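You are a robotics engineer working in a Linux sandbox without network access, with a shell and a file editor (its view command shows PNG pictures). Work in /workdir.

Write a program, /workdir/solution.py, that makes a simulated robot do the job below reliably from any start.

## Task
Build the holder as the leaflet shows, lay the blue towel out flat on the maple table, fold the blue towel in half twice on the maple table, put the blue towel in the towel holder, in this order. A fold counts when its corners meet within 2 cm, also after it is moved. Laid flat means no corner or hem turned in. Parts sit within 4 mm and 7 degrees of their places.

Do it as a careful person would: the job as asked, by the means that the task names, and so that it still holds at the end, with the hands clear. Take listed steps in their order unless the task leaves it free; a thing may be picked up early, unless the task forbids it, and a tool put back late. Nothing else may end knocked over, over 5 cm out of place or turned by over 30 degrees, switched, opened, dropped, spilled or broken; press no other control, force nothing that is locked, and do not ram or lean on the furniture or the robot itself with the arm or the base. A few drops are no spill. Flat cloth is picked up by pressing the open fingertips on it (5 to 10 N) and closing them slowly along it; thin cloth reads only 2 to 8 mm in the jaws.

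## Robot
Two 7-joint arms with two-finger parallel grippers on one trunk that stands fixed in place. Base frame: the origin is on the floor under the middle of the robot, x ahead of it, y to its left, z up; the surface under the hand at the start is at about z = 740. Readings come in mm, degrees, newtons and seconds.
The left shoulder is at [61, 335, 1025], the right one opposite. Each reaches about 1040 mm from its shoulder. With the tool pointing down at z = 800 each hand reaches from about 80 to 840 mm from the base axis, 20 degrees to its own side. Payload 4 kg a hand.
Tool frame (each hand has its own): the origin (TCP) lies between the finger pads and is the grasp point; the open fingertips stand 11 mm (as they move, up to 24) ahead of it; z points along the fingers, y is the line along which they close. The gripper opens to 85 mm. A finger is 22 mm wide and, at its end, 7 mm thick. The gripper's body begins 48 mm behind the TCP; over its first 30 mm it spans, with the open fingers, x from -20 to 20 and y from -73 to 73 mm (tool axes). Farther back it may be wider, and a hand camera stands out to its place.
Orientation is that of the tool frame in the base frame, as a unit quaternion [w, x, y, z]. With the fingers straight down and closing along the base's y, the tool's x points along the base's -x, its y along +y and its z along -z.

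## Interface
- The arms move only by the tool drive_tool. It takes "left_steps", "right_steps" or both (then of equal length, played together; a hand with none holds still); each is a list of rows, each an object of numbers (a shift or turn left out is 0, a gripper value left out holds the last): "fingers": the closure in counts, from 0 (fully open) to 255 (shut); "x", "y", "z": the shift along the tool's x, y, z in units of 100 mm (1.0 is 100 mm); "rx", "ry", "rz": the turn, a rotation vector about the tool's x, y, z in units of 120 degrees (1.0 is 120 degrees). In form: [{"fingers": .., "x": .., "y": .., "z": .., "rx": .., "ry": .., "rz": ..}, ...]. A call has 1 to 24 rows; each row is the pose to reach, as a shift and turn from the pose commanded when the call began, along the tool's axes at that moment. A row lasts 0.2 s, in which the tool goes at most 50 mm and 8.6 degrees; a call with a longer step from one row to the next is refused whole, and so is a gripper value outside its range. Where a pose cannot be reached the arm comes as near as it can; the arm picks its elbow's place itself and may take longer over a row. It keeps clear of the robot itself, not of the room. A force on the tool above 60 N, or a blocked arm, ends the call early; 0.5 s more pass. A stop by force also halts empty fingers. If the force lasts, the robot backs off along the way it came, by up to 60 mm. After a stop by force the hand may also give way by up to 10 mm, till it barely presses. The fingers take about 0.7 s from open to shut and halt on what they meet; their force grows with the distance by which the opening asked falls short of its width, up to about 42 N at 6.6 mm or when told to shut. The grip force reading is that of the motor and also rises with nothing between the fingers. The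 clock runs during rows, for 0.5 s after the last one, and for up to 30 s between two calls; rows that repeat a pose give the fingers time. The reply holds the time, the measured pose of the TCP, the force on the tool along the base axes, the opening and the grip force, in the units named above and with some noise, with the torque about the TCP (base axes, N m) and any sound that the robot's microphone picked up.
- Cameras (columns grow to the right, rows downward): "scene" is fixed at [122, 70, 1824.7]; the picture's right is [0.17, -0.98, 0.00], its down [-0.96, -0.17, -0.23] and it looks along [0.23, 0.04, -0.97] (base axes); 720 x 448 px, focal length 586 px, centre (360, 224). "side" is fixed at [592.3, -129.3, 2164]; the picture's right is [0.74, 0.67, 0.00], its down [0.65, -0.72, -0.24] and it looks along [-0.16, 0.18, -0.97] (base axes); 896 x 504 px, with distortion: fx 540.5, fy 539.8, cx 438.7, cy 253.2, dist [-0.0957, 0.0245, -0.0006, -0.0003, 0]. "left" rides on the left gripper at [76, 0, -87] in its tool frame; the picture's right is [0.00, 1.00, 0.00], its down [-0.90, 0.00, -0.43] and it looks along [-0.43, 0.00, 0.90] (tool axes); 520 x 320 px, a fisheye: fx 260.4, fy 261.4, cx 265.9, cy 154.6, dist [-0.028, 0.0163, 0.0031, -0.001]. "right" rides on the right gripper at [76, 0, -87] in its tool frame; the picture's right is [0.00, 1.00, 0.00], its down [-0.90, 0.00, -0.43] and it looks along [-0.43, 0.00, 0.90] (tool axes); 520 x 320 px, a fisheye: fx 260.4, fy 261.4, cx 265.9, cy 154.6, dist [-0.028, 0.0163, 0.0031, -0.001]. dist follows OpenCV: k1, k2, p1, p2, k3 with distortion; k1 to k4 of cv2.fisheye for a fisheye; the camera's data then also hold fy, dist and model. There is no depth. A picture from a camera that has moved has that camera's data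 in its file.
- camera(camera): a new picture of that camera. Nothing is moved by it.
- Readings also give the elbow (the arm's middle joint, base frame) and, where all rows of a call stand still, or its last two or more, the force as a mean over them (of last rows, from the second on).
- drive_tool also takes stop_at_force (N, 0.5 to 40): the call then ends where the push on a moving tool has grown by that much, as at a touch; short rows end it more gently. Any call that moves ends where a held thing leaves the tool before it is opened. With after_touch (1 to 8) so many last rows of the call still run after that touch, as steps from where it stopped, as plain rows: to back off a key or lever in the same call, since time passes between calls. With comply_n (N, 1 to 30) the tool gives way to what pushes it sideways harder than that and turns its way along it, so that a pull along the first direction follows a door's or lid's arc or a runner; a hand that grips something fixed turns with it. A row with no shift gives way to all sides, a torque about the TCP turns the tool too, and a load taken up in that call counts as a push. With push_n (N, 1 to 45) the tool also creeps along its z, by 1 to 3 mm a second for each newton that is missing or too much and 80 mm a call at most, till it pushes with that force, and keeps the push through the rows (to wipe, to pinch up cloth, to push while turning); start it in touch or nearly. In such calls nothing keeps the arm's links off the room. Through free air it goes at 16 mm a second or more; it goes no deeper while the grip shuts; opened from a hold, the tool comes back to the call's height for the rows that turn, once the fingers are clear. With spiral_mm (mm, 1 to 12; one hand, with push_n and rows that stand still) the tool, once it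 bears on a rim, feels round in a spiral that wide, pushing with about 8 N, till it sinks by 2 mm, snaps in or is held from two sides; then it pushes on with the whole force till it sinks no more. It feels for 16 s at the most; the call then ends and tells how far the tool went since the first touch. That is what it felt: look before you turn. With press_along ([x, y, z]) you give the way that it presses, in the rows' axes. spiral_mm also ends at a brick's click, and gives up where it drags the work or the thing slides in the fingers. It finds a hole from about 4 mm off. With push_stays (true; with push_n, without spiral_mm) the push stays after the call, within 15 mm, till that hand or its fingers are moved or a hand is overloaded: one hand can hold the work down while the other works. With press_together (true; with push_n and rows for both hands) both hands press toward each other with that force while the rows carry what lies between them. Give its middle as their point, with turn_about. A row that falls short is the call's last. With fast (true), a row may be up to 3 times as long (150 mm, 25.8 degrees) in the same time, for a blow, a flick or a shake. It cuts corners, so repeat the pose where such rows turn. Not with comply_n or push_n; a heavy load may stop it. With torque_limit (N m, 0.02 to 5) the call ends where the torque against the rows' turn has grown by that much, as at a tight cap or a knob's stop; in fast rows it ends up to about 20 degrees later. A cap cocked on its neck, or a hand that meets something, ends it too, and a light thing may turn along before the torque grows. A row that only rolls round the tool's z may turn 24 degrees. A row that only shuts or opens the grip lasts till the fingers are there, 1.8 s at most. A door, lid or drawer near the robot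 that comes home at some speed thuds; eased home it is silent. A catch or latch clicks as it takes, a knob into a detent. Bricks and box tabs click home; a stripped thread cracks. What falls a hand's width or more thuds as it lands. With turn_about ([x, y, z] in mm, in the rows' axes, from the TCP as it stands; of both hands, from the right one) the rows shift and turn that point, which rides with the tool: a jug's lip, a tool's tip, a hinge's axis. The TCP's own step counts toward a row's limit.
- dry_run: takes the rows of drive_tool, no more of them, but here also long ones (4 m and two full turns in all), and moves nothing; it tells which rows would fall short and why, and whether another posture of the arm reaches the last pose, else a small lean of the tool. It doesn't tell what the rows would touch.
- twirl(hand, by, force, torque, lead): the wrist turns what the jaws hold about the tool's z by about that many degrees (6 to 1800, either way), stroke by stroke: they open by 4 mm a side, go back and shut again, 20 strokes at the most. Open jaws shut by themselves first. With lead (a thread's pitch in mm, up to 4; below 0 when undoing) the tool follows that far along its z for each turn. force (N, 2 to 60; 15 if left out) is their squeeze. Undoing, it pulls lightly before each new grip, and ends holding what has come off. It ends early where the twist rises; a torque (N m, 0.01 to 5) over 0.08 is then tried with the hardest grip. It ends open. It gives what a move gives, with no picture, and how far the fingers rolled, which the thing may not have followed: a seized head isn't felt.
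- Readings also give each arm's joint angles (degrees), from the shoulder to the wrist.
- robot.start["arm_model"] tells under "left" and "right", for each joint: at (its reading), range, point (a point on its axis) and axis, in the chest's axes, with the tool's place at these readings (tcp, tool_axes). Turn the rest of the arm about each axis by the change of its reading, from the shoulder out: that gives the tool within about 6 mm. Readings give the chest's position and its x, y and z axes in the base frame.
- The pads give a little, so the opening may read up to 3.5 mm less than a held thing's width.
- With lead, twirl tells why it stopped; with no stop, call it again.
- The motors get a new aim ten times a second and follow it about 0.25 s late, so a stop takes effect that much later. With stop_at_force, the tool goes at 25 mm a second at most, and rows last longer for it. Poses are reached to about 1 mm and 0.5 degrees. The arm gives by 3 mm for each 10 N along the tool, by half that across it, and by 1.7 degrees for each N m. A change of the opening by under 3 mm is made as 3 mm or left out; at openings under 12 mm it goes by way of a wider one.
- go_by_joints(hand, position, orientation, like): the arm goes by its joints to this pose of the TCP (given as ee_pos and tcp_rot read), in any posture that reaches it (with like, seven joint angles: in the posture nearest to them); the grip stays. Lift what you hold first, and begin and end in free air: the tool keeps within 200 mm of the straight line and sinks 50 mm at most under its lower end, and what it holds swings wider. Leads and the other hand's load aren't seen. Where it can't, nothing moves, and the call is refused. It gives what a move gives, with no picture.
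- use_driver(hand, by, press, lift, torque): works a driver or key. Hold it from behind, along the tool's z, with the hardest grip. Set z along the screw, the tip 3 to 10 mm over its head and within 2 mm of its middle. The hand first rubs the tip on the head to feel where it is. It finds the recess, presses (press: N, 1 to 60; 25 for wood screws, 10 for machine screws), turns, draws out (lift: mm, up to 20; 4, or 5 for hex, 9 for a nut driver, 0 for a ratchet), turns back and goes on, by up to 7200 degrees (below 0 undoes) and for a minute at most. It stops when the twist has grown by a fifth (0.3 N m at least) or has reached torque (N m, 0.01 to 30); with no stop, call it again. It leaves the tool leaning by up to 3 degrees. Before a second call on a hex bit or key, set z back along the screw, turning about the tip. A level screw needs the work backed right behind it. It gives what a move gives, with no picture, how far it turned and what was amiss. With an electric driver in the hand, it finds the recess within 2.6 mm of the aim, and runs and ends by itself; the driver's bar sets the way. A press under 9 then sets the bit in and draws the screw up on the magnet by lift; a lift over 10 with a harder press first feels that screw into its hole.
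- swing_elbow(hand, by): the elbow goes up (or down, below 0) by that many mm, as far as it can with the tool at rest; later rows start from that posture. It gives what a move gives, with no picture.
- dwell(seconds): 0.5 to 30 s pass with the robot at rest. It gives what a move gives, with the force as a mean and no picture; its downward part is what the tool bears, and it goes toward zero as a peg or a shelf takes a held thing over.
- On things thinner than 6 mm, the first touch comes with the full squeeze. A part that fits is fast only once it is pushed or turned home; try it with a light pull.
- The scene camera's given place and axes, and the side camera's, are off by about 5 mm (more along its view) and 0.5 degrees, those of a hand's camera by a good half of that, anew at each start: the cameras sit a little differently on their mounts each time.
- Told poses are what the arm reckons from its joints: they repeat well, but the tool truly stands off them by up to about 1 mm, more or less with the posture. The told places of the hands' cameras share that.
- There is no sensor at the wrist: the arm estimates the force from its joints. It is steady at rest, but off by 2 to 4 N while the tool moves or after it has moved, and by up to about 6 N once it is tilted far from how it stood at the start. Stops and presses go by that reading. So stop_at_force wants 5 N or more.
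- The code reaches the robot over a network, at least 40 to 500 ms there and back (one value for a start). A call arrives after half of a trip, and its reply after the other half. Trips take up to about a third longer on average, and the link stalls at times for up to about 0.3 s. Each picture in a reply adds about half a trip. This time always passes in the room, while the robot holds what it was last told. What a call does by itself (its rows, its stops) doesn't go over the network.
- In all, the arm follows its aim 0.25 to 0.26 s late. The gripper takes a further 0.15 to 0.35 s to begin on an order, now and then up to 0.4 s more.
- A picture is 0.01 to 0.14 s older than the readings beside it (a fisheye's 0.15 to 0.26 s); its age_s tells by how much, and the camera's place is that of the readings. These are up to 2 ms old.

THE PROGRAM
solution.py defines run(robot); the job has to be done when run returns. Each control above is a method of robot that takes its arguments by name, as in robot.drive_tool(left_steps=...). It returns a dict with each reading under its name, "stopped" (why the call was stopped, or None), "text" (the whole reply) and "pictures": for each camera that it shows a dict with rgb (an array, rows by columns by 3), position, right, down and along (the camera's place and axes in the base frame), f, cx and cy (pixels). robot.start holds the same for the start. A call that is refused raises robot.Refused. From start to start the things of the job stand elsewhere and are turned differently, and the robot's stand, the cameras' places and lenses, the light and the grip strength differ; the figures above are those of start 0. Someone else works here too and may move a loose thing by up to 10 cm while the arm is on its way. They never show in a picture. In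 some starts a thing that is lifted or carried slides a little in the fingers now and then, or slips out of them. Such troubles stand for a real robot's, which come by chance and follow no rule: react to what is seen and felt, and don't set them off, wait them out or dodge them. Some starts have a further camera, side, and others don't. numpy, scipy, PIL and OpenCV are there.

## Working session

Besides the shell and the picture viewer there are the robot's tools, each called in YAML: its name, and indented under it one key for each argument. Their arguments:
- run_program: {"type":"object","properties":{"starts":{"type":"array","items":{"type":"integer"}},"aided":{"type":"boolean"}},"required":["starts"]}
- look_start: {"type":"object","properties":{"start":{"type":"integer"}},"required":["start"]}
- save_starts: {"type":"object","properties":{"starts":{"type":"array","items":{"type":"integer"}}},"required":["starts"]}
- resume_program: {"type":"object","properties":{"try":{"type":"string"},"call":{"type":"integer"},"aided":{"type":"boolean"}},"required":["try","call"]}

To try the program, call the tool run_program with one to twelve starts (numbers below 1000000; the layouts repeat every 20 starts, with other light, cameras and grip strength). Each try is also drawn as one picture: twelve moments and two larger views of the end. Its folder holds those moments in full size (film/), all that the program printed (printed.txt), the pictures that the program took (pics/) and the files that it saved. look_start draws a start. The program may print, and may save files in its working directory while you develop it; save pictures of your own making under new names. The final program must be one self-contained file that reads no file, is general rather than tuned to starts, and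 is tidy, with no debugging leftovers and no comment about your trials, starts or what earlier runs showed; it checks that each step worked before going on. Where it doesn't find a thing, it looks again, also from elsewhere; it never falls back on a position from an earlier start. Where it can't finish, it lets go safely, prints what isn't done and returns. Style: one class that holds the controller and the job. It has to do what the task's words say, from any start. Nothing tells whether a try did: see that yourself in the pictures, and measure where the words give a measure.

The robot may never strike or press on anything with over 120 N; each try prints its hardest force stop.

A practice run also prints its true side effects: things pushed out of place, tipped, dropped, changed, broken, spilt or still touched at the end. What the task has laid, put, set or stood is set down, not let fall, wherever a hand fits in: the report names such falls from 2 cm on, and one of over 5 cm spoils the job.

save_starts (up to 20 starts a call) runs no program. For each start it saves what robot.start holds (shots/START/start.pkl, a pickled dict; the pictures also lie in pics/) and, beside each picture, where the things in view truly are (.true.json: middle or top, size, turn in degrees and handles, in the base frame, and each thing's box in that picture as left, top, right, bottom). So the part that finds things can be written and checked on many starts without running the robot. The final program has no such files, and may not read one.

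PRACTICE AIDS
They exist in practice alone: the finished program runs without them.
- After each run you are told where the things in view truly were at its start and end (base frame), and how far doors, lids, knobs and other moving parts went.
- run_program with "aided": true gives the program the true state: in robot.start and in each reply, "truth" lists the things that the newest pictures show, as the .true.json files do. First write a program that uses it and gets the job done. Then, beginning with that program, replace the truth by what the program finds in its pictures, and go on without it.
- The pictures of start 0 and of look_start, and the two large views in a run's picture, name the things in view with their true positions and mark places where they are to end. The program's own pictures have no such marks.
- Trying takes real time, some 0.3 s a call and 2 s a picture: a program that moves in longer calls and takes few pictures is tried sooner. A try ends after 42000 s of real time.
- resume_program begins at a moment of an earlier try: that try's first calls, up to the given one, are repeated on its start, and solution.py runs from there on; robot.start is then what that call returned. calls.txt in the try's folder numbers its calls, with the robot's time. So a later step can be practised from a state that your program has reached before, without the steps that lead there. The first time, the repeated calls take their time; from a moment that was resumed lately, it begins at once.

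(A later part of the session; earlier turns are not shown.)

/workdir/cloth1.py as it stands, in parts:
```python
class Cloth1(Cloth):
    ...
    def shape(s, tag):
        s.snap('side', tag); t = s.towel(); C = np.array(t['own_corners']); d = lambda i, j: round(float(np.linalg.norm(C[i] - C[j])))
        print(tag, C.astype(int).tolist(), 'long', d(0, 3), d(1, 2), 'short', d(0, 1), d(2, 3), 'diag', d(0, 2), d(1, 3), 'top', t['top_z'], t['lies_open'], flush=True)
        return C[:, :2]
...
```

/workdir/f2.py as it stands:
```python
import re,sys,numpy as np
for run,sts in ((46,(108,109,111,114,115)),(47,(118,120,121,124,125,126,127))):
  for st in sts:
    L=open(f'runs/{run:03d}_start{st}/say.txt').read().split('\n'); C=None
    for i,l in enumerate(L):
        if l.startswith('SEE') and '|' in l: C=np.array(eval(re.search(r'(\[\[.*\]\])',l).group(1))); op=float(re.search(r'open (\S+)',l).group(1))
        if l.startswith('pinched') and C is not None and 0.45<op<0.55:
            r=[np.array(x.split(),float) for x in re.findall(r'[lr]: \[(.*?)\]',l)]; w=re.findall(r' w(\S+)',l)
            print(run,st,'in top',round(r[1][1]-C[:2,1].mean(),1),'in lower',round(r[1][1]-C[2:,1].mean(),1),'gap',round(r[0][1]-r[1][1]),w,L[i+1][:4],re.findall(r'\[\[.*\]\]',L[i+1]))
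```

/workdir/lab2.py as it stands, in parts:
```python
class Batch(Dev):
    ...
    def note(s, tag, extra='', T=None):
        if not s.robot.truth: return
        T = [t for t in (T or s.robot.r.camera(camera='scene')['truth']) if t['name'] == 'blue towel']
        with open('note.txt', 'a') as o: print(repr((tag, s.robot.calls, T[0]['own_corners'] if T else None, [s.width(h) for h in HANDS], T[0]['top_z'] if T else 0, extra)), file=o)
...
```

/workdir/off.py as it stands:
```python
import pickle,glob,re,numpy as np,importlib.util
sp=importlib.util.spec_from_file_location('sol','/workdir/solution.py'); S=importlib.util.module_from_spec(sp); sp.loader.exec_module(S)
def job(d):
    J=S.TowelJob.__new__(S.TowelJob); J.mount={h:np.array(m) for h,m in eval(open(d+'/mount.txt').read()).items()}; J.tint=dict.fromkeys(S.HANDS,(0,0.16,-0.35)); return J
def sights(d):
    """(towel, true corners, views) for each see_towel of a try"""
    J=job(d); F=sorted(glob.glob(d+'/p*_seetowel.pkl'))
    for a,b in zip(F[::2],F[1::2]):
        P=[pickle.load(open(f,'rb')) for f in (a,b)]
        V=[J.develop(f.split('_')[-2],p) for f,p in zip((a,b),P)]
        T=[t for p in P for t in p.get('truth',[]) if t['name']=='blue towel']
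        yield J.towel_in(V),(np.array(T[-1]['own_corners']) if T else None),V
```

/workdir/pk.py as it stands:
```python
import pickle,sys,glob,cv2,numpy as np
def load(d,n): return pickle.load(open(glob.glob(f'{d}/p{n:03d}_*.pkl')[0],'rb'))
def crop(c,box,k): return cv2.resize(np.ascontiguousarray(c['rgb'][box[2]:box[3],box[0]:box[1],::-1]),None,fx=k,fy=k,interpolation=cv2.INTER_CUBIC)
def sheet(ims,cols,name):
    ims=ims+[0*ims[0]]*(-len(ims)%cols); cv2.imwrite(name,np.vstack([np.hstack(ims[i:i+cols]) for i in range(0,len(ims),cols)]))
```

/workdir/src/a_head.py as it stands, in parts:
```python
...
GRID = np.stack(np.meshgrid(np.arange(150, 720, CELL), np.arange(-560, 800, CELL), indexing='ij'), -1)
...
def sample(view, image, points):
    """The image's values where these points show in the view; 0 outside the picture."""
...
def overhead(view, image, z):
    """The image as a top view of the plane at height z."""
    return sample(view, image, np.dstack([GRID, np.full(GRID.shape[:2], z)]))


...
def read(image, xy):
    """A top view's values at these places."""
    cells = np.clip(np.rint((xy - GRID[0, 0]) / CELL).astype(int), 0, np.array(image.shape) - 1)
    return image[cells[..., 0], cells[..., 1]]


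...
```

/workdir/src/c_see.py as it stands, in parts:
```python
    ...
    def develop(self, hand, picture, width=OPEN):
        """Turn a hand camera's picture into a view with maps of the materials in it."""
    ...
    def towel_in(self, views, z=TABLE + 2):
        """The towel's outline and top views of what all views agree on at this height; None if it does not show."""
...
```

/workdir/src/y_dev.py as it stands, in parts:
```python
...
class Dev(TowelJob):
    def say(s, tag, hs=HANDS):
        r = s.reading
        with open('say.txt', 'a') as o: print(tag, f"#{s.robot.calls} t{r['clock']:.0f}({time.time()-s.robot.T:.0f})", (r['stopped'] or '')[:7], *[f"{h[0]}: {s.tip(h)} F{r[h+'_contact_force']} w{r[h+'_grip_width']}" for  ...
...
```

```bash
cd /workdir && cat > p2.py <<'E'
import sys,re,glob,numpy as np
from scipy.spatial.transform import Rotation as Ro
def calls(d):
    out={}
    for m in re.split(r'\n(?=#\d+ )',open(d+'/log.txt').read()):
        L=m.split('\n'); r={'head':L[0]}
        for l in L[1:]:
            k,_,v=l.partition(': ')
            try: r[k]=eval(v)
            except Exception: pass
        out[int(m.split()[0][1:])]=r
    return out
def tip(r,h):
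    R=Ro.from_quat(np.roll(r[h+'_tcp_rot'],-1)).as_matrix(); return np.array(r[h+'_ee_pos'])+24*R[:,2],R
if __name__=='__main__':
  for run in sys.argv[1:]:
    for d in sorted(glob.glob(f'runs/{int(run):03d}_start*')):
        try: N=[eval(l) for l in open(d+'/note.txt')]
        except FileNotFoundError: continue
        C=calls(d); say=open(d+'/say.txt').read()
        for i,n in enumerate(N):
            if n[0]!='at2': continue
            cl=next((m for m in N[i:] if m[0]=='2closed'),None)
            if not cl: continue
            c=np.array(n[2]); ks=[k for k in C if n[1]<k<=cl[1]]
            P=[k for k in ks if 'push_n' in C[k]['head']]
            o=[d[-3:],open(d+'/V.txt').read().replace(' ',''),f'w{cl[3][0]}/{cl[3][1]}']
            for k in P[:1]+P[-1:]:
                t,R=tip(C[k],'left')
                def rel(a,b): u=(b-a)[:2]/np.linalg.norm((b-a)[:2]); n=np.array([-u[1],u[0]]); n*=np.sign(n[1]); return (t[:2]-a[:2])@n
                o.append(f'[{rel(c[0],c[1]):.1f} {rel(c[3],c[2]):.1f} z{t[2]-740:.1f} F{C[k]["left_contact_force"]}]')
            o.append(f'x{t[0]:.0f} y{t[1]:.0f} zax{R[:,2].round(2)} cz{(c[:,2]-740).astype(int).tolist()}')
            print(*o)
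E
python p2.py 88 89
```

```text
392 (8,20,11.5) w6.3/4.5 [-9.2 -11.7 z2.1 F[0.3, 0.8, 7.0]] [-8.7 -11.2 z4.6 F[0.6, 0.5, 7.1]] x411 y199 zax[ 0.   -0.34 -0.94] cz[1, 2, 7, 3]
393 (11,15,12) w5.5/4.0 [-8.7 -10.2 z1.2 F[-0.7, 3.3, 4.8]] [-8.2 -9.7 z3.8 F[-1.5, 1.0, 5.6]] x409 y313 zax[ 0.   -0.26 -0.97] cz[1, 2, 8, 3]
394 (8,28,12) w5.2/3.5 [-8.7 -9.7 z3.9 F[-0.5, 2.2, 6.9]] [-7.6 -8.6 z6.2 F[0.3, 0.6, 7.1]] x410 y208 zax[-0.   -0.47 -0.88] cz[1, 5, 9, 3]
395 (9,-4,-4) w2.5/3.6 [8.3 6.8 z0.1 F[-1.1, 1.6, 7.3]] [7.5 6.1 z2.9 F[-2.0, -2.2, 6.7]] x413 y176 zax[ 0.    0.07 -1.  ] cz[1, 2, 13, 3]
396 (8,20,11.5) w6.0/3.6 [-9.1 -13.1 z2.1 F[2.5, 2.0, 6.4]] [-7.6 -11.6 z4.6 F[3.1, 0.8, 7.3]] x415 y231 zax[ 0.01 -0.34 -0.94] cz[1, 6, 9, 2]
397 (11,15,12) w5.1/3.7 [-9.3 -10.8 z1.4 F[-2.6, 0.5, 7.0]] [-9.2 -10.7 z4.3 F[-2.3, -1.5, 7.5]] x413 y280 zax[-0.   -0.26 -0.97] cz[1, 3, 8, 3]
398 (8,28,12) w2.9/3.6 [-11.9 -11.8 z3.8 F[-1.6, -3.7, 8.4]] [-13.3 -13.2 z6.5 F[-0.6, -7.5, 9.9]] x411 y184 zax[-0.   -0.47 -0.88] cz[1, 1, 14, 3]
399 (9,-4,-4) w3.9/3.6 [7.8 6.8 z0.6 F[-0.4, -1.8, 5.9]] [7.1 6.1 z2.8 F[-0.6, 0.1, 7.9]] x412 y267 zax[ 0.    0.06 -1.  ] cz[1, 1, 7, 2]
400 (8,20,11.5) w4.7/4.0 [-9.5 -11.1 z2.1 F[0.5, -0.5, 8.4]] [-7.9 -9.4 z4.7 F[-0.9, 0.0, 6.0]] x411 y224 zax[ 0.   -0.34 -0.94] cz[1, 1, 8, 3]
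401 (11,15,12) w6.1/3.4 [-7.4 -8.4 z0.9 F[1.2, 0.8, 6.6]] [-6.6 -7.6 z3.5 F[1.1, 1.4, 8.3]] x413 y234 zax[ 0.   -0.26 -0.97] cz[1, 3, 8, 3]
402 (8,28,12) w5.0/4.0 [-6.1 -9.6 z3.9 F[3.0, 0.2, 7.6]] [-5.6 -9.2 z6.0 F[2.1, -1.0, 7.8]] x413 y226 zax[-0.   -0.47 -0.88] cz[1, 10, 13, 2]
412 ((3,5),30) w4.5/3.6 [-7.6 -10.1 z1.9 F[-3.0, 1.9, 7.1]] [-7.1 -9.6 z4.7 F[-2.5, 0.8, 7.0]] x414 y200 zax[-0.   -0.31 -0.95] cz[1, 2, 6, 3]
413 ((0,2),30) w2.4/5.7 [-9.1 -11.1 z2.6 F[-1.0, 2.1, 7.8]] [-8.5 -10.5 z5.0 F[-1.6, 0.6, 7.0]] x410 y311 zax[ 0.   -0.3  -0.95] cz[1, 3, 6, 2]
413 ((0,2),30) w2.7/3.5 [-7.5 -12.0 z2.6 F[-2.3, -1.1, 5.5]] [-7.2 -11.6 z4.8 F[-0.5, 0.9, 8.5]] x412 y309 zax[ 0.01 -0.3  -0.95] cz[1, 2, 4, 1]
414 ((3,8),30) w4.4/3.2 [-8.4 -11.4 z1.3 F[0.9, 0.4, 6.6]] [-9.4 -12.4 z4.4 F[-1.8, 0.6, 8.7]] x415 y208 zax[ 0.   -0.31 -0.95] cz[1, 3, 8, 3]
415 ((5,5),22) w2.9/2.9 [-9.7 -10.2 z2.6 F[-2.4, 1.8, 6.4]] [-9.6 -10.0 z8.5 F[-0.8, -0.5, 7.7]] x421 y157 zax[ 0.   -0.31 -0.95] cz[1, 4, 4, 3]
416 ((3,5),30) w2.4/2.4 [-11.1 -12.1 z2.0 F[-1.2, 2.2, 5.8]] [-11.4 -12.4 z4.7 F[-0.5, -0.7, 7.8]] x413 y228 zax[-0.   -0.31 -0.95] cz[2, 1, 5, 4]
417 ((0,2),30) w4.5/3.6 [-11.1 -13.6 z2.1 F[-3.0, 0.8, 6.5]] [-10.1 -12.6 z5.5 F[-1.7, 0.8, 7.4]] x413 y277 zax[-0.   -0.31 -0.95] cz[1, 4, 10, 3]
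418 ((3,8),30) w6.8/4.0 [-10.1 -12.1 z2.4 F[-0.6, -0.2, 6.3]] [-9.7 -11.7 z4.9 F[-1.3, -2.1, 6.7]] x415 y188 zax[ 0.01 -0.32 -0.95] cz[1, 2, 8, 2]
420 ((3,5),30) w2.8/3.9 [-8.2 -7.7 z2.4 F[-1.5, 1.4, 6.0]] [-8.0 -7.5 z4.7 F[-2.7, -0.6, 8.6]] x413 y228 zax[ 0.01 -0.3  -0.95] cz[4, 1, 3, 6]
421 ((0,2),30) w4.3/3.6 [-9.7 -12.2 z2.3 F[-0.5, 1.5, 5.9]] [-9.0 -11.5 z4.6 F[-2.9, -0.4, 6.4]] x412 y230 zax[ 0.01 -0.31 -0.95] cz[1, 3, 5, 4]
422 ((3,8),30) w5.6/4.0 [-7.8 -8.8 z1.5 F[-2.1, -1.1, 9.4]] [-7.1 -8.1 z4.5 F[-2.6, -1.0, 7.0]] x416 y226 zax[ 0.01 -0.31 -0.95] cz[1, 2, 8, 3]
423 ((5,5),22) w3.5/3.5 [-7.2 -8.1 z2.1 F[-0.7, 1.2, 6.2]] [-7.6 -8.5 z4.4 F[0.3, -0.8, 5.9]] x415 y220 zax[-0.   -0.31 -0.95] cz[1, 2, 5, 3]
```

```bash
cd /workdir && cat > p3.py <<'E'
import sys,glob,numpy as np
for run in sys.argv[1:]:
    for d in sorted(glob.glob(f'runs/{int(run):03d}_start*')):
        try: N=[eval(l) for l in open(d+'/note.txt')]
        except FileNotFoundError: continue
        for i,n in enumerate(N):
            if n[0]!='at2': continue
            c=np.array(n[2]); o=[d[-3:]]
            for m in N[i+1:]:
                if m[0].startswith('at'): break
                if m[0] in('2tent','2closed'):
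                    e=np.array(m[2])-c; o.append(f'{m[0]} w{m[3]} dx{e[:,0].astype(int).tolist()} dy{e[:,1].astype(int).tolist()} top{m[4]-740:.0f}')
            print(*o)
E
python p3.py 86 87 88 89
```

```text
373 2tent w[18.3, 19.5] dx[-25, 24, 28, -23] dy[2, 0, 1, 1] top33 2closed w[3.9, 3.3] dx[-30, 39, 54, -32] dy[-6, 11, 16, -8] top47
374 2tent w[33.9, 33.6] dx[-26, 23, 23, -26] dy[4, 0, 0, 4] top35 2closed w[4.8, 3.9] dx[-33, 32, 33, -33] dy[2, 0, -1, 1] top41
375 2tent w[26.0, 25.5] dx[-18, 18, 18, -18] dy[2, 1, 0, 0] top27 2closed w[3.6, 3.6] dx[-15, 23, 23, -16] dy[-10, 10, 9, -12] top32
376 2tent w[29.1, 28.8] dx[-18, 22, 22, -18] dy[2, 3, 3, 1] top32 2closed w[5.1, 6.1] dx[-18, 21, 22, -19] dy[-7, -6, -6, -7] top39
377 2tent w[19.6, 19.2] dx[-23, 25, 26, -22] dy[0, -1, -1, -1] top33 2closed w[5.9, 6.3] dx[-33, 36, 37, -32] dy[0, 9, 9, -2] top41
378 2tent w[34.4, 34.4] dx[-22, 25, 27, -22] dy[1, 2, 2, -1] top24 2closed w[12.8, 3.5] dx[-30, 11, 14, -31] dy[-1, 2, 2, -3] top29
379 2tent w[26.1, 25.7] dx[-20, 17, 27, -20] dy[3, 1, 6, 3] top22 2closed w[5.1, 3.1] dx[-29, 10, 32, -32] dy[2, -12, 1, 1] top29
380 2tent w[29.6, 30.0] dx[-20, 22, 21, -19] dy[4, 4, 4, 3] top27 2closed w[4.4, 3.7] dx[-18, 37, 35, -16] dy[-8, 3, 3, -10] top40
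381 2tent w[19.8, 20.1] dx[-24, 24, 25, -25] dy[3, 2, 1, 2] top33 2closed w[4.2, 6.1] dx[-32, 40, 40, -34] dy[2, 12, 11, 0] top42
381 2tent w[20.1, 19.8] dx[-22, 28, 27, -23] dy[-3, 3, 3, -2] top34 2closed w[4.9, 6.1] dx[-35, 36, 36, -34] dy[-4, 10, 9, -5] top42
382 2tent w[34.4, 33.9] dx[-25, 24, 23, -25] dy[2, 1, 2, 1] top32 2closed w[2.9, 7.7] dx[-32, 16, 26, -32] dy[-1, 0, 7, -3] top39
382 2tent w[33.9, 34.4] dx[-24, 25, 25, -24] dy[3, 1, 0, 3] top35 2closed w[4.5, 6.4] dx[-33, 24, 30, -35] dy[0, 4, 7, 1] top44
382
392 2closed w[6.3, 4.5] dx[-17, 19, 18, -17] dy[2, -1, -1, 0] top23
393 2closed w[5.5, 4.0] dx[-18, 18, 18, -18] dy[4, 0, 1, 3] top24
394 2closed w[5.2, 3.5] dx[-20, 18, 17, -18] dy[4, 0, -1, 2] top22
395 2closed w[2.5, 3.6] dx[-3, 16, 18, -21] dy[-4, 2, 1, -1] top24
396 2closed w[6.0, 3.6] dx[-19, 17, 17, -19] dy[5, -1, -2, 2] top24
397 2closed w[5.1, 3.7] dx[-19, 21, 20, -20] dy[2, 2, 1, 2] top24
398 2closed w[2.9, 3.6] dx[-16, 16, 18, -25] dy[4, -1, -1, 4] top25
399 2closed w[3.9, 3.6] dx[-22, 17, 18, -35] dy[4, 0, 0, 2] top24
400 2closed w[4.7, 4.0] dx[-19, 17, 17, -20] dy[4, 0, 0, 3] top23
401 2closed w[6.1, 3.4] dx[-20, 18, 18, -17] dy[5, 0, -1, 1] top23
402 2closed w[5.0, 4.0] dx[-20, 17, 18, -21] dy[4, 0, 0, 3] top25
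412 2closed w[4.5, 3.6] dx[-17, 23, 24, -17] dy[4, 2, 1, 2] top24
413 2closed w[2.4, 5.7] dx[-18, 9, 16, -20] dy[5, -6, -2, 3] top24
413 2closed w[2.7, 3.5] dx[-17, 19, 18, -19] dy[2, 1, -1, 1] top26
414 2closed w[4.4, 3.2] dx[-16, 22, 22, -18] dy[-5, 0, 0, -7] top22
415 2closed w[2.9, 2.9] dx[-18, -1, 24, -22] dy[2, -20, -4, -1] top28
416 2closed w[2.4, 2.4] dx[-18, 18, 20, -19] dy[4, -1, -2, 2] top21
417 2closed w[4.5, 3.6] dx[-17, 18, 19, -19] dy[2, 0, 1, 1] top25
418 2closed w[6.8, 4.0] dx[-19, 20, 21, -20] dy[-3, 3, 3, -5] top19
420 2closed w[2.8, 3.9] dx[-2, 20, 24, -12] dy[-6, 1, 2, -2] top25
421 2closed w[4.3, 3.6] dx[-19, 16, 16, -20] dy[3, 0, -2, 2] top25
422 2closed w[5.6, 4.0] dx[-16, 21, 22, -16] dy[-2, 2, 2, -3] top22
423 2closed w[3.5, 3.5] dx[-15, 18, 22, -16] dy[3, -1, 1, 2] top26
```

```bash
cd /workdir && ls runs/089_start412/*.pkl | tail -12; python - <<'E'
from pk import *
ims=[]
for s in (412,421,417):
    for f in sorted(glob.glob(f'runs/089_start{s}/p*liesinholder.pkl')):
        c=pickle.load(open(f,'rb')); ims.append(crop(c,(80,440,0,320),1.5))
sheet([ims[i] for i in (0,2,4,1,3,5)],3,'v/h.png')
E
```

```text
runs/089_start412/p040_left_seetowel.pkl
runs/089_start412/p041_right_seetowel.pkl
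runs/089_start412/p042_left_cn.pkl
runs/089_start412/p043_right_stow.pkl
runs/089_start412/p044_right_liesinholder.pkl
runs/089_start412/p045_right_liesinholder.pkl
runs/089_start412/p046_left_seetowel.pkl
runs/089_start412/p047_right_seetowel.pkl
runs/089_start412/p048_left_seetowel.pkl
runs/089_start412/p049_right_seetowel.pkl
runs/089_start412/p050_left_seetowel.pkl
runs/089_start412/p051_right_seetowel.pkl
```

View /workdir/v/h.png

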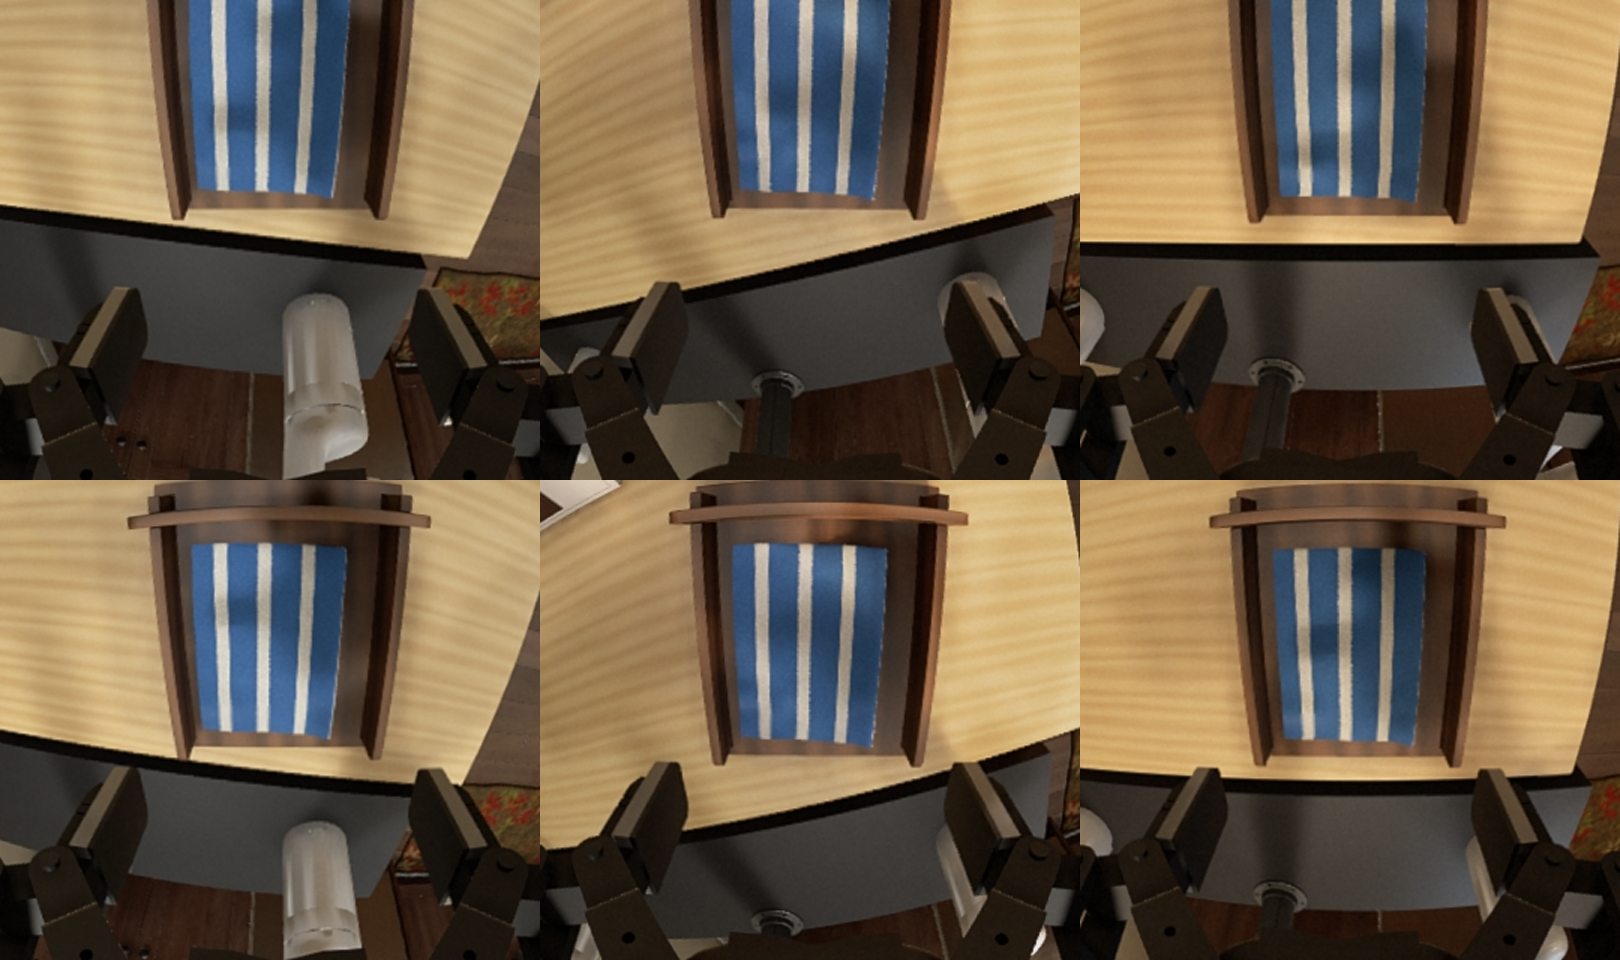

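```bash
cd /workdir && cat > th.py <<'E'
from off import *
import cv2,sys
ims=[]
for d in sys.argv[1:]:
    J=job(d); F=sorted(glob.glob(d+'/p*_seetowel.pkl'))
    for f in F[:4]: J.develop(f.split('_')[-2],pickle.load(open(f,'rb')))
    F=sorted(glob.glob(d+'/p*liesinholder.pkl'))
    for a,b in zip(F[::2],F[1::2]):
        V=[J.develop('right',pickle.load(open(f,'rb'))) for f in (a,b)]
        t=J.towel_in(V,765); i,j=np.rint((t.middle-S.GRID[0,0])/2).astype(int); sl=np.s_[max(i-75,0):max(i-75,0)+150,j-60:j+60]
        print(d,round(t.stray,1),t.sides.round())
        M=[np.clip(S.overhead(v,v.blueness,765)*170,0,255)*(S.overhead(v,v.coloured,765)>0.99) for v in V]+[t.cloth*255]
        ims.append(np.vstack([cv2.resize(m[sl].astype(np.uint8),None,fx=2,fy=2,interpolation=0) for m in M]))
cv2.imwrite('v/h.png',np.hstack(ims))
E
python th.py runs/089_start412 runs/089_start421 runs/089_start417 runs/088_start392 runs/088_start394 runs/088_start400
```

```text
runs/089_start412 13.3 [201. 143. 199. 142.]
runs/089_start421 14.6 [202. 145. 201. 141.]
runs/089_start417 3.0 [198. 142. 198. 141.]
runs/088_start392 5.5 [201. 141. 200. 141.]
runs/088_start394 4.8 [201. 141. 196. 142.]
runs/088_start400 5.7 [200. 141. 201. 141.]
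```

View /workdir/v/h.png

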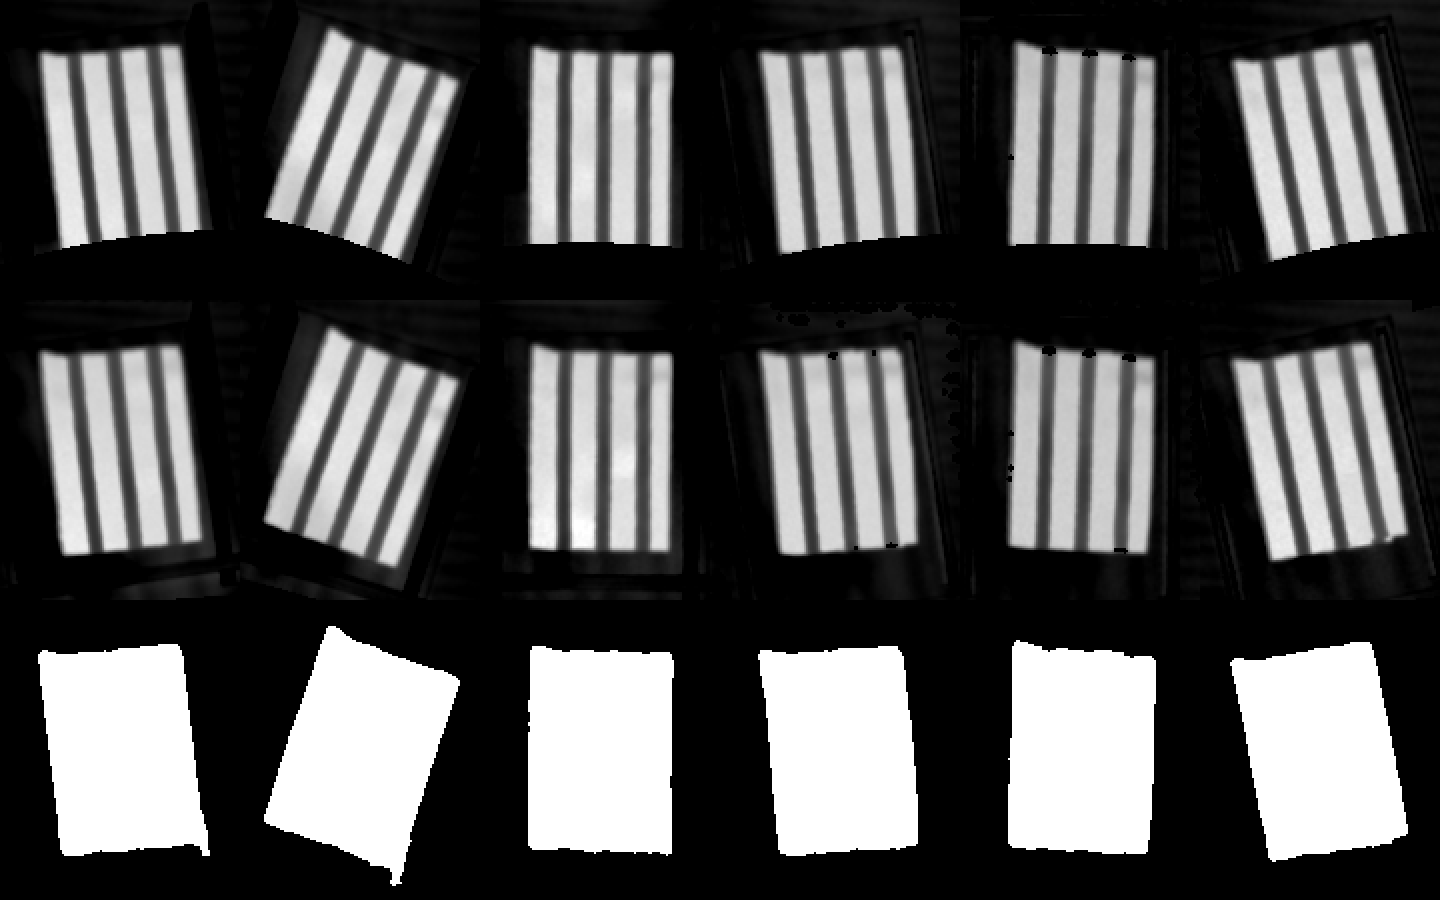

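```bash
cd /workdir && for s in 416 419; do echo == $s; sed -n '/BUILT/,$p' runs/089_start$s/say.txt | grep -v BEGIN | cut -c1-200 | sed 's/ #[0-9]* t.*//'; done; python - <<'E'
from off import *
import cv2
ims=[]
for d,ks in (('runs/089_start416',range(1,6)),('runs/089_start419',range(1,8)),('runs/089_start412',range(1,3)),('runs/089_start420',range(1,3))):
    F=sorted(glob.glob(d+'/p*_seetowel.pkl')); J=job(d)
    for k in ks:
        f=F[2*k+1]; p=pickle.load(open(f,'rb')); v=J.develop(f.split('_')[-2],p)
        T=[t for t in p['truth'] if t['name']=='blue towel'][0]; c=np.array(T['centre'][:2])
        G=np.stack(np.meshgrid(np.arange(570,210,-1.0),c[1]+np.arange(230,-230,-1.0),indexing='ij'),-1)
        f2=F[2*k]; p2=pickle.load(open(f2,'rb')); v2=J.develop(f2.split('_')[-2],p2)
        P=np.dstack([G,np.full(G.shape[:2],742.)]); a=S.sample(v,p['rgb'],P); b=S.sample(v2,p2['rgb'],P); a[:,:230]=b[:,:230]
        im=np.ascontiguousarray(a[...,::-1]); cv2.putText(im,f'{d[-3:]}.{k}',(5,20),0,0.7,(0,0,255),2)
        for x,y,z in T['own_corners']: cv2.circle(im,(int(c[1]+230-y),int(570-x)),3,(0,0,255),-1)
        ims.append(im)
cv2.imwrite('v/h.png',np.vstack([np.hstack(ims[i:i+4]) for i in range(0,16,4)]))
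E
```

```text
== 416
BUILT
SEE p29 stray 39 gaps [39. 12. 38. 14.] sides [158. 240. 109. 222.] mid [384. 158.] | open 0.27 top 811 L 96 171 S 103 196 D 272 68 [[458,46,1],[402,133,1],[352,297,1],[470,141,1]]
270.0 [364. 296.] 0.40 a-56 i-146 [468. 142.] 1.00 a120 i-150
gap 137
SEE p31 stray 19 gaps [15. 14. 19.  5.] sides [213. 388. 248. 379.] mid [391. 170.] | open 0.81 top 772 L 374 345 S 169 240 D 374 447 [[422,-2,2],[253,-3,1],[274,341,2],[513,361,1]]
390.0 [512. 356.] 1.00 a-90 i180 [464. -24.] 0.63 a90 i180
gap 298
SEE p33 stray 11 gaps [ 5. 11.  2.  4.] sides [216. 384. 279. 357.] mid [415. 164.] | open 0.85 top 761 L 359 326 S 155 277 D 389 411 [[487,1,1],[332,2,1],[265,321,6],[540,356,1]]
270.0 [266. 320.] 0.99 a6 i-84 [538. 354.] 1.00 a180 i-90
gap 178
SEE p35 stray 7 gaps [2. 2. 5. 1.] sides [223. 383. 271. 380.] mid [386. 172.] | open 0.88 top 760 L 382 380 S 186 267 D 420 462 [[441,-17,1],[255,-14,1],[268,366,3],[535,353,1]]
270.0 [256. -12.] 0.85 a-6 i84 [476. -32.] 1.00 a174 i84
SLIPPED
SEE p37 stray 10 gaps [ 5.  6.  6. 10.] sides [173. 380. 287. 393.] mid [396. 173.] | open 0.82 top 773 L 383 394 S 128 274 D 407 453 [[440,-20,1],[314,-45,1],[261,345,3],[535,351,2]]
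390.0 [262. 340.] 0.99 a-84 i6 [314. -42.] 0.99 a96 i6
gap 298
SEE p39 stray 4 gaps [1. 4. 3. 1.] sides [269. 389. 269. 389.] mid [401. 173.] | open 0.97 top 749 L 396 386 S 268 268 D 477 471 [[530,-28,1],[262,-17,1],[266,369,3],[534,368,1]]
askew 12
SEE p41 stray 4 gaps [2. 1. 0. 4.] sides [277. 195. 276. 195.] mid [410. 143.] | open 0.53 top 749 L 3 4 S 276 274 D 274 276 [[546,240,2],[270,238,1],[272,238,5],[546,242,4]]
centre [416.6  45.5] [413.3 240.4] outline [410.4  45.5] [409.  240.4] ply 2.9
SLIPPED
SEE p43 stray 11 gaps [11.  4.  6.  2.] sides [278. 191. 271. 194.] mid [415. 150.] | open 0.5 top 770 L 20 32 S 273 226 D 242 258 [[548,248,4],[275,238,3],[306,247,6],[532,259,2]]
== 419
BUILT
SEE p33 stray 39 gaps [39. 12. 35. 14.] sides [160. 235. 109. 227.] mid [385. 210.] | open 0.27 top 811 L 96 171 S 103 196 D 272 68 [[458,96,1],[402,183,1],[352,347,1],[470,191,1]]
270.0 [360. 350.] 0.40 a-56 i-146 [468. 192.] 1.00 a114 i-156
gap 138
SEE p35 stray 42 gaps [ 9. 42. 14.  2.] sides [241. 379. 268. 390.] mid [386. 210.] | open 0.88 top 767 L 363 383 S 155 257 D 379 460 [[410,49,2],[259,16,1],[265,399,9],[522,394,1]]
390.0 [520. 392.] 0.97 a-90 i180 [452.   6.] 0.68 a90 i180
gap 298
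SEE p37 stray 24 gaps [12. 24. 14.  4.] sides [219. 389. 292. 370.] mid [422. 200.] | open 0.89 top 761 L 348 337 S 133 274 D 373 410 [[485,56,1],[355,30,2],[260,353,10],[530,401,1]]
390.0 [260. 356.] 1.00 a-84 i6 [338.   6.] 0.65 a96 i6
gap 267
SEE p39 stray 27 gaps [27.  8.  4.  2.] sides [264. 352. 274. 379.] mid [395. 187.] | open 0.9 top 762 L 302 327 S 213 276 D 388 405 [[501,60,1],[289,42,3],[265,368,5],[541,359,1]]
390.0 [540. 358.] 1.00 a-96 i174 [522.  20.] 0.95 a96 i-174
gap 250
SEE p41 stray 20 gaps [20.  9.  4.  5.] sides [262. 346. 280. 349.] mid [399. 201.] | open 0.86 top 769 L 299 311 S 211 272 D 389 387 [[512,74,1],[301,62,1],[260,370,4],[532,372,1]]
270.0 [260. 368.] 1.00 a-0 i-90 [532. 370.] 1.00 a180 i-90
gap 178
SEE p43 stray 26 gaps [26. 19.  3.  6.] sides [271. 381. 276. 387.] mid [399. 197.] | open 0.96 top 760 L 364 353 S 209 270 D 442 417 [[509,23,1],[301,39,2],[263,390,2],[533,386,1]]
SEE p45 stray 27 gaps [27. 18.  3.  5.] sides [268. 384. 277. 389.] mid [398. 196.] | open 0.97 top 761 L 364 355 S 210 270 D 442 420 [[509,23,1],[299,37,3],[263,390,2],[533,386,1]]
SEE p47 stray 25 gaps [25.  7.  3.  7.] sides [270. 390. 276. 387.] mid [399. 195.] | open 0.98 top 750 L 388 355 S 233 270 D 474 420 [[529,-2,1],[299,37,3],[263,390,2],[533,386,1]]
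270.0 [298.   4.] 0.59 a-6 i84 [530.   0.] 1.00 a180 i90
gap 178
SEE p49 stray 24 gaps [24.  3.  0.  5.] sides [267. 376. 275. 387.] mid [406. 202.] | open 0.97 top 760 L 375 361 S 241 272 D 475 420 [[549,11,1],[309,37,4],[271,396,3],[543,386,1]]
```

View /workdir/v/h.png

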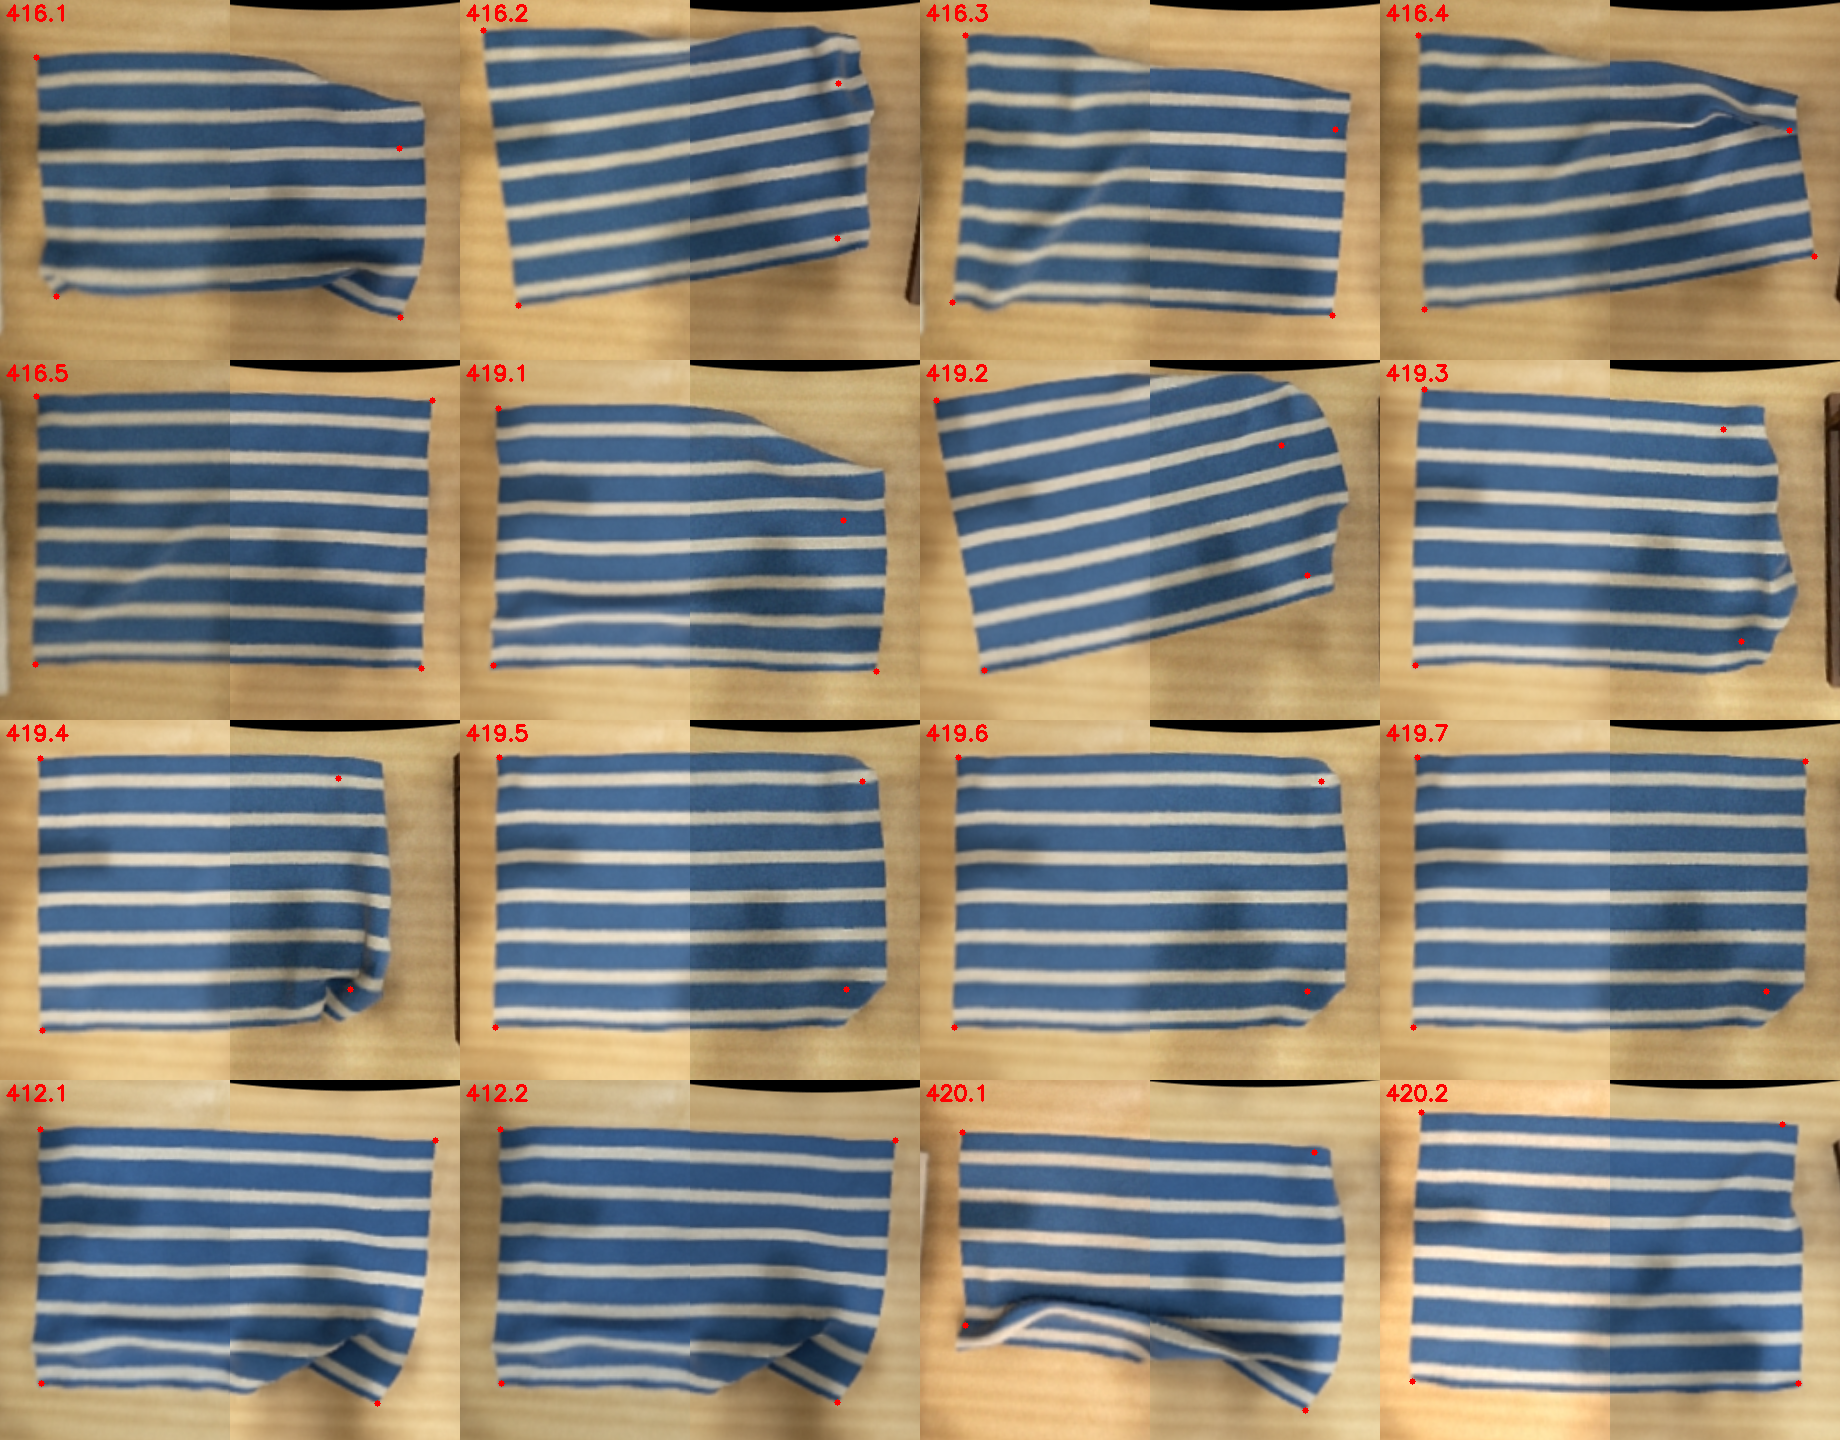

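```bash
cd /workdir && grep -l "fast" *.py old/*/*.py 2>/dev/null; grep -n "fast=True" e*.py t*.py cloth*.py lab.py f2.py 2>/dev/null | cut -c1-260 | head -20; ls -la --time-style=+%H:%M e*.py | awk '{print $6,$7}' | sort | tr '\n' ' '
```

```text
e27.py
mock.py
e27.py:5:        J.play({h: [home[h] + pose(np.array(v) * k, 0) for k in n] for h in HANDS}, fast=True); J.cn(tag)
00:14 e48.py 00:18 e21.py 00:26 e49.py 00:37 e50.py 00:49 e51.py 00:57 e52.py 01:28 e22.py 01:34 e53.py 02:01 e23.py 02:30 e24.py 02:35 e54.py 02:48 e55.py 03:07 e25.py 03:16 e56.py 03:20 e26.py 03:41 e27.py 03:48 e28.py 03:55 e29.py 04:14 e57.py 04:22 e58.py 05:08 e30.py 05:23 e59.py 05:26 e31.py 05:36 e32.py 06:27 e60.py 09:21 e33.py 09:58 e61.py 10:22 e34.py 11:15 e35.py 12:21 e36.py 12:38 e37.py 13:03 e62.py 13:10 e38.py 14:10 e63.py 16:24 e64.py 17:26 e39.py 17:56 e40.py 17:58 e65.py 18:24 e41.py 18:32 e66.py 18:32 e66n.py 20:28 e42.py 20:47 e1.py 20:50 e2.py 20:54 e3.py 21:00 e4.py 21:04 e5.py 21:11 e6.py 21:18 e7.py 21:33 e43.py 21:44 e8.py 21:49 e9.py 21:56 e10.py 22:00 e11.py 22:04 e12.py 22:08 e13.py 22:15 e14.py 22:23 e15.py 22:40 e44.py 22:48 e16.py 23:00 e17.py 23:11 e18.py 23:19 e45.py 23:23 e19.py 23:32 e46.py 23:39 e47.py 23:49 e20.py 
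```

```bash
cd /workdir && for r in 84 85 86 87 88 89; do for d in runs/0${r}_start*; do [ -f $d/note.txt ] && python - $d <<'E'
import sys,numpy as np
d=sys.argv[1]; N=[eval(l) for l in open(d+'/note.txt')]; o=[]
for n in N:
    if n[0].startswith('at') and n[2]:
        c=np.array(n[2]); D=lambda i,j:int(np.linalg.norm(c[i]-c[j]))
        o.append(f'{n[0][2]}:{D(0,3)},{D(1,2)},{D(0,1)},{D(2,3)}')
        if n[0]=='at1': break
print(d[5:8],d[-3:],*o[1:])
E
done; done
```

```text
084 340 O:391,360,173,253 1:390,390,269,268
084 341 O:391,344,252,208 1:393,390,272,269
084 342 O:388,380,272,237 1:393,392,269,265
084 343 O:391,338,167,222 1:393,383,268,268
084 344 O:394,345,180,214 1:394,388,269,267
084 345 O:394,364,212,268 1:389,390,263,267
084 346 O:392,335,162,223 1:387,386,268,266
084 347 O:395,341,180,217 1:390,389,269,272
084 348 O:392,360,198,244 O:392,363,175,202 O:366,382,260,264 1:357,385,259,265
084 349 O:392,360,172,254 1:392,390,274,265
084 350 O:389,345,191,218 O:392,358,177,157 O:391,378,263,273 1:392,379,264,269
084 351 O:391,360,172,211 1:390,391,270,269
087 372 O:351,388,271,228 O:381,392,234,264 O:396,391,268,264 O:391,391,262,275 O:389,390,258,277 O:309,393,268,250 O:344,390,270,256 O:341,397,265,261 O:359,395,267,257 O:306,353,245,241 O:363,359,267,242 O:359,387,233,258 O:359,387,259,238 1:356,387,261,238
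087 373 O:392,344,177,183 1:386,389,269,270
087 374 O:389,343,263,221 1:391,389,270,261
087 375 O:371,374,156,209 O:386,373,145,275 O:382,358,163,270 O:372,391,169,270 O:372,338,199,268 O:358,394,177,273 O:380,321,265,267 1:384,394,267,266
087 376 O:382,354,269,245 1:390,391,266,267
087 377 O:372,364,159,188 O:383,387,151,275 O:386,394,254,274 O:379,395,243,278 O:374,390,263,251 1:372,393,269,261
087 378 O:392,339,183,230 1:393,390,270,267
087 379 O:378,347,166,204 1:389,388,271,266
087 380 O:389,315,222,273 1:391,391,273,267
087 381 O:395,385,193,254 1:394,394,271,269
087 382 O:395,357,170,232 1:392,390,271,268
088 392 O:394,364,162,222 1:388,390,268,266
088 393 O:391,345,174,245 1:393,390,268,271
088 394 O:387,384,272,256 1:389,393,271,267
088 395 O:394,358,171,212 1:391,388,267,264
088 396 O:389,381,274,234 1:395,391,271,273
088 397 O:394,376,170,247 1:385,392,269,260
088 398 O:393,350,189,209 1:390,381,262,268
088 399 O:391,375,270,242 1:392,389,269,266
088 400 O:393,376,151,212 1:395,390,267,272
088 401 O:394,336,174,203 1:388,389,271,269
088 402 O:389,329,242,207 1:393,384,274,264
088 403 O:393,346,209,250 O:390,379,261,269 O:392,374,250,269 O:389,371,257,269 O:393,379,256,269 O:390,375,259,267
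089 412 S:395,336,269,254 O:395,336,268,254 1:392,389,271,272
089 413 O:395,364,185,253 1:392,391,271,267
089 414 O:392,333,199,258 1:390,393,271,275
089 415 O:391,359,160,189 1:391,393,269,268
089 416 O:374,344,169,239 O:358,325,155,277 O:381,380,186,267 O:382,393,128,274 1:396,386,268,268
089 417 O:377,383,273,223 1:389,393,271,266
089 418 O:394,340,273,265 1:391,391,272,271
089 419 O:362,383,154,257 O:347,336,132,274 O:301,326,212,276 O:298,310,211,272 S:363,353,208,270 S:363,354,210,270 O:388,354,233,270 S:375,361,241,272
089 420 O:352,350,258,193 S:361,386,259,269 S:361,386,262,269 O:359,390,264,274 1:392,390,271,272
089 421 O:390,356,192,178 S:393,390,271,254 1:392,390,271,261
089 422 O:390,370,213,176 1:390,391,272,269
089 423 O:392,367,274,184 1:392,390,271,269
```

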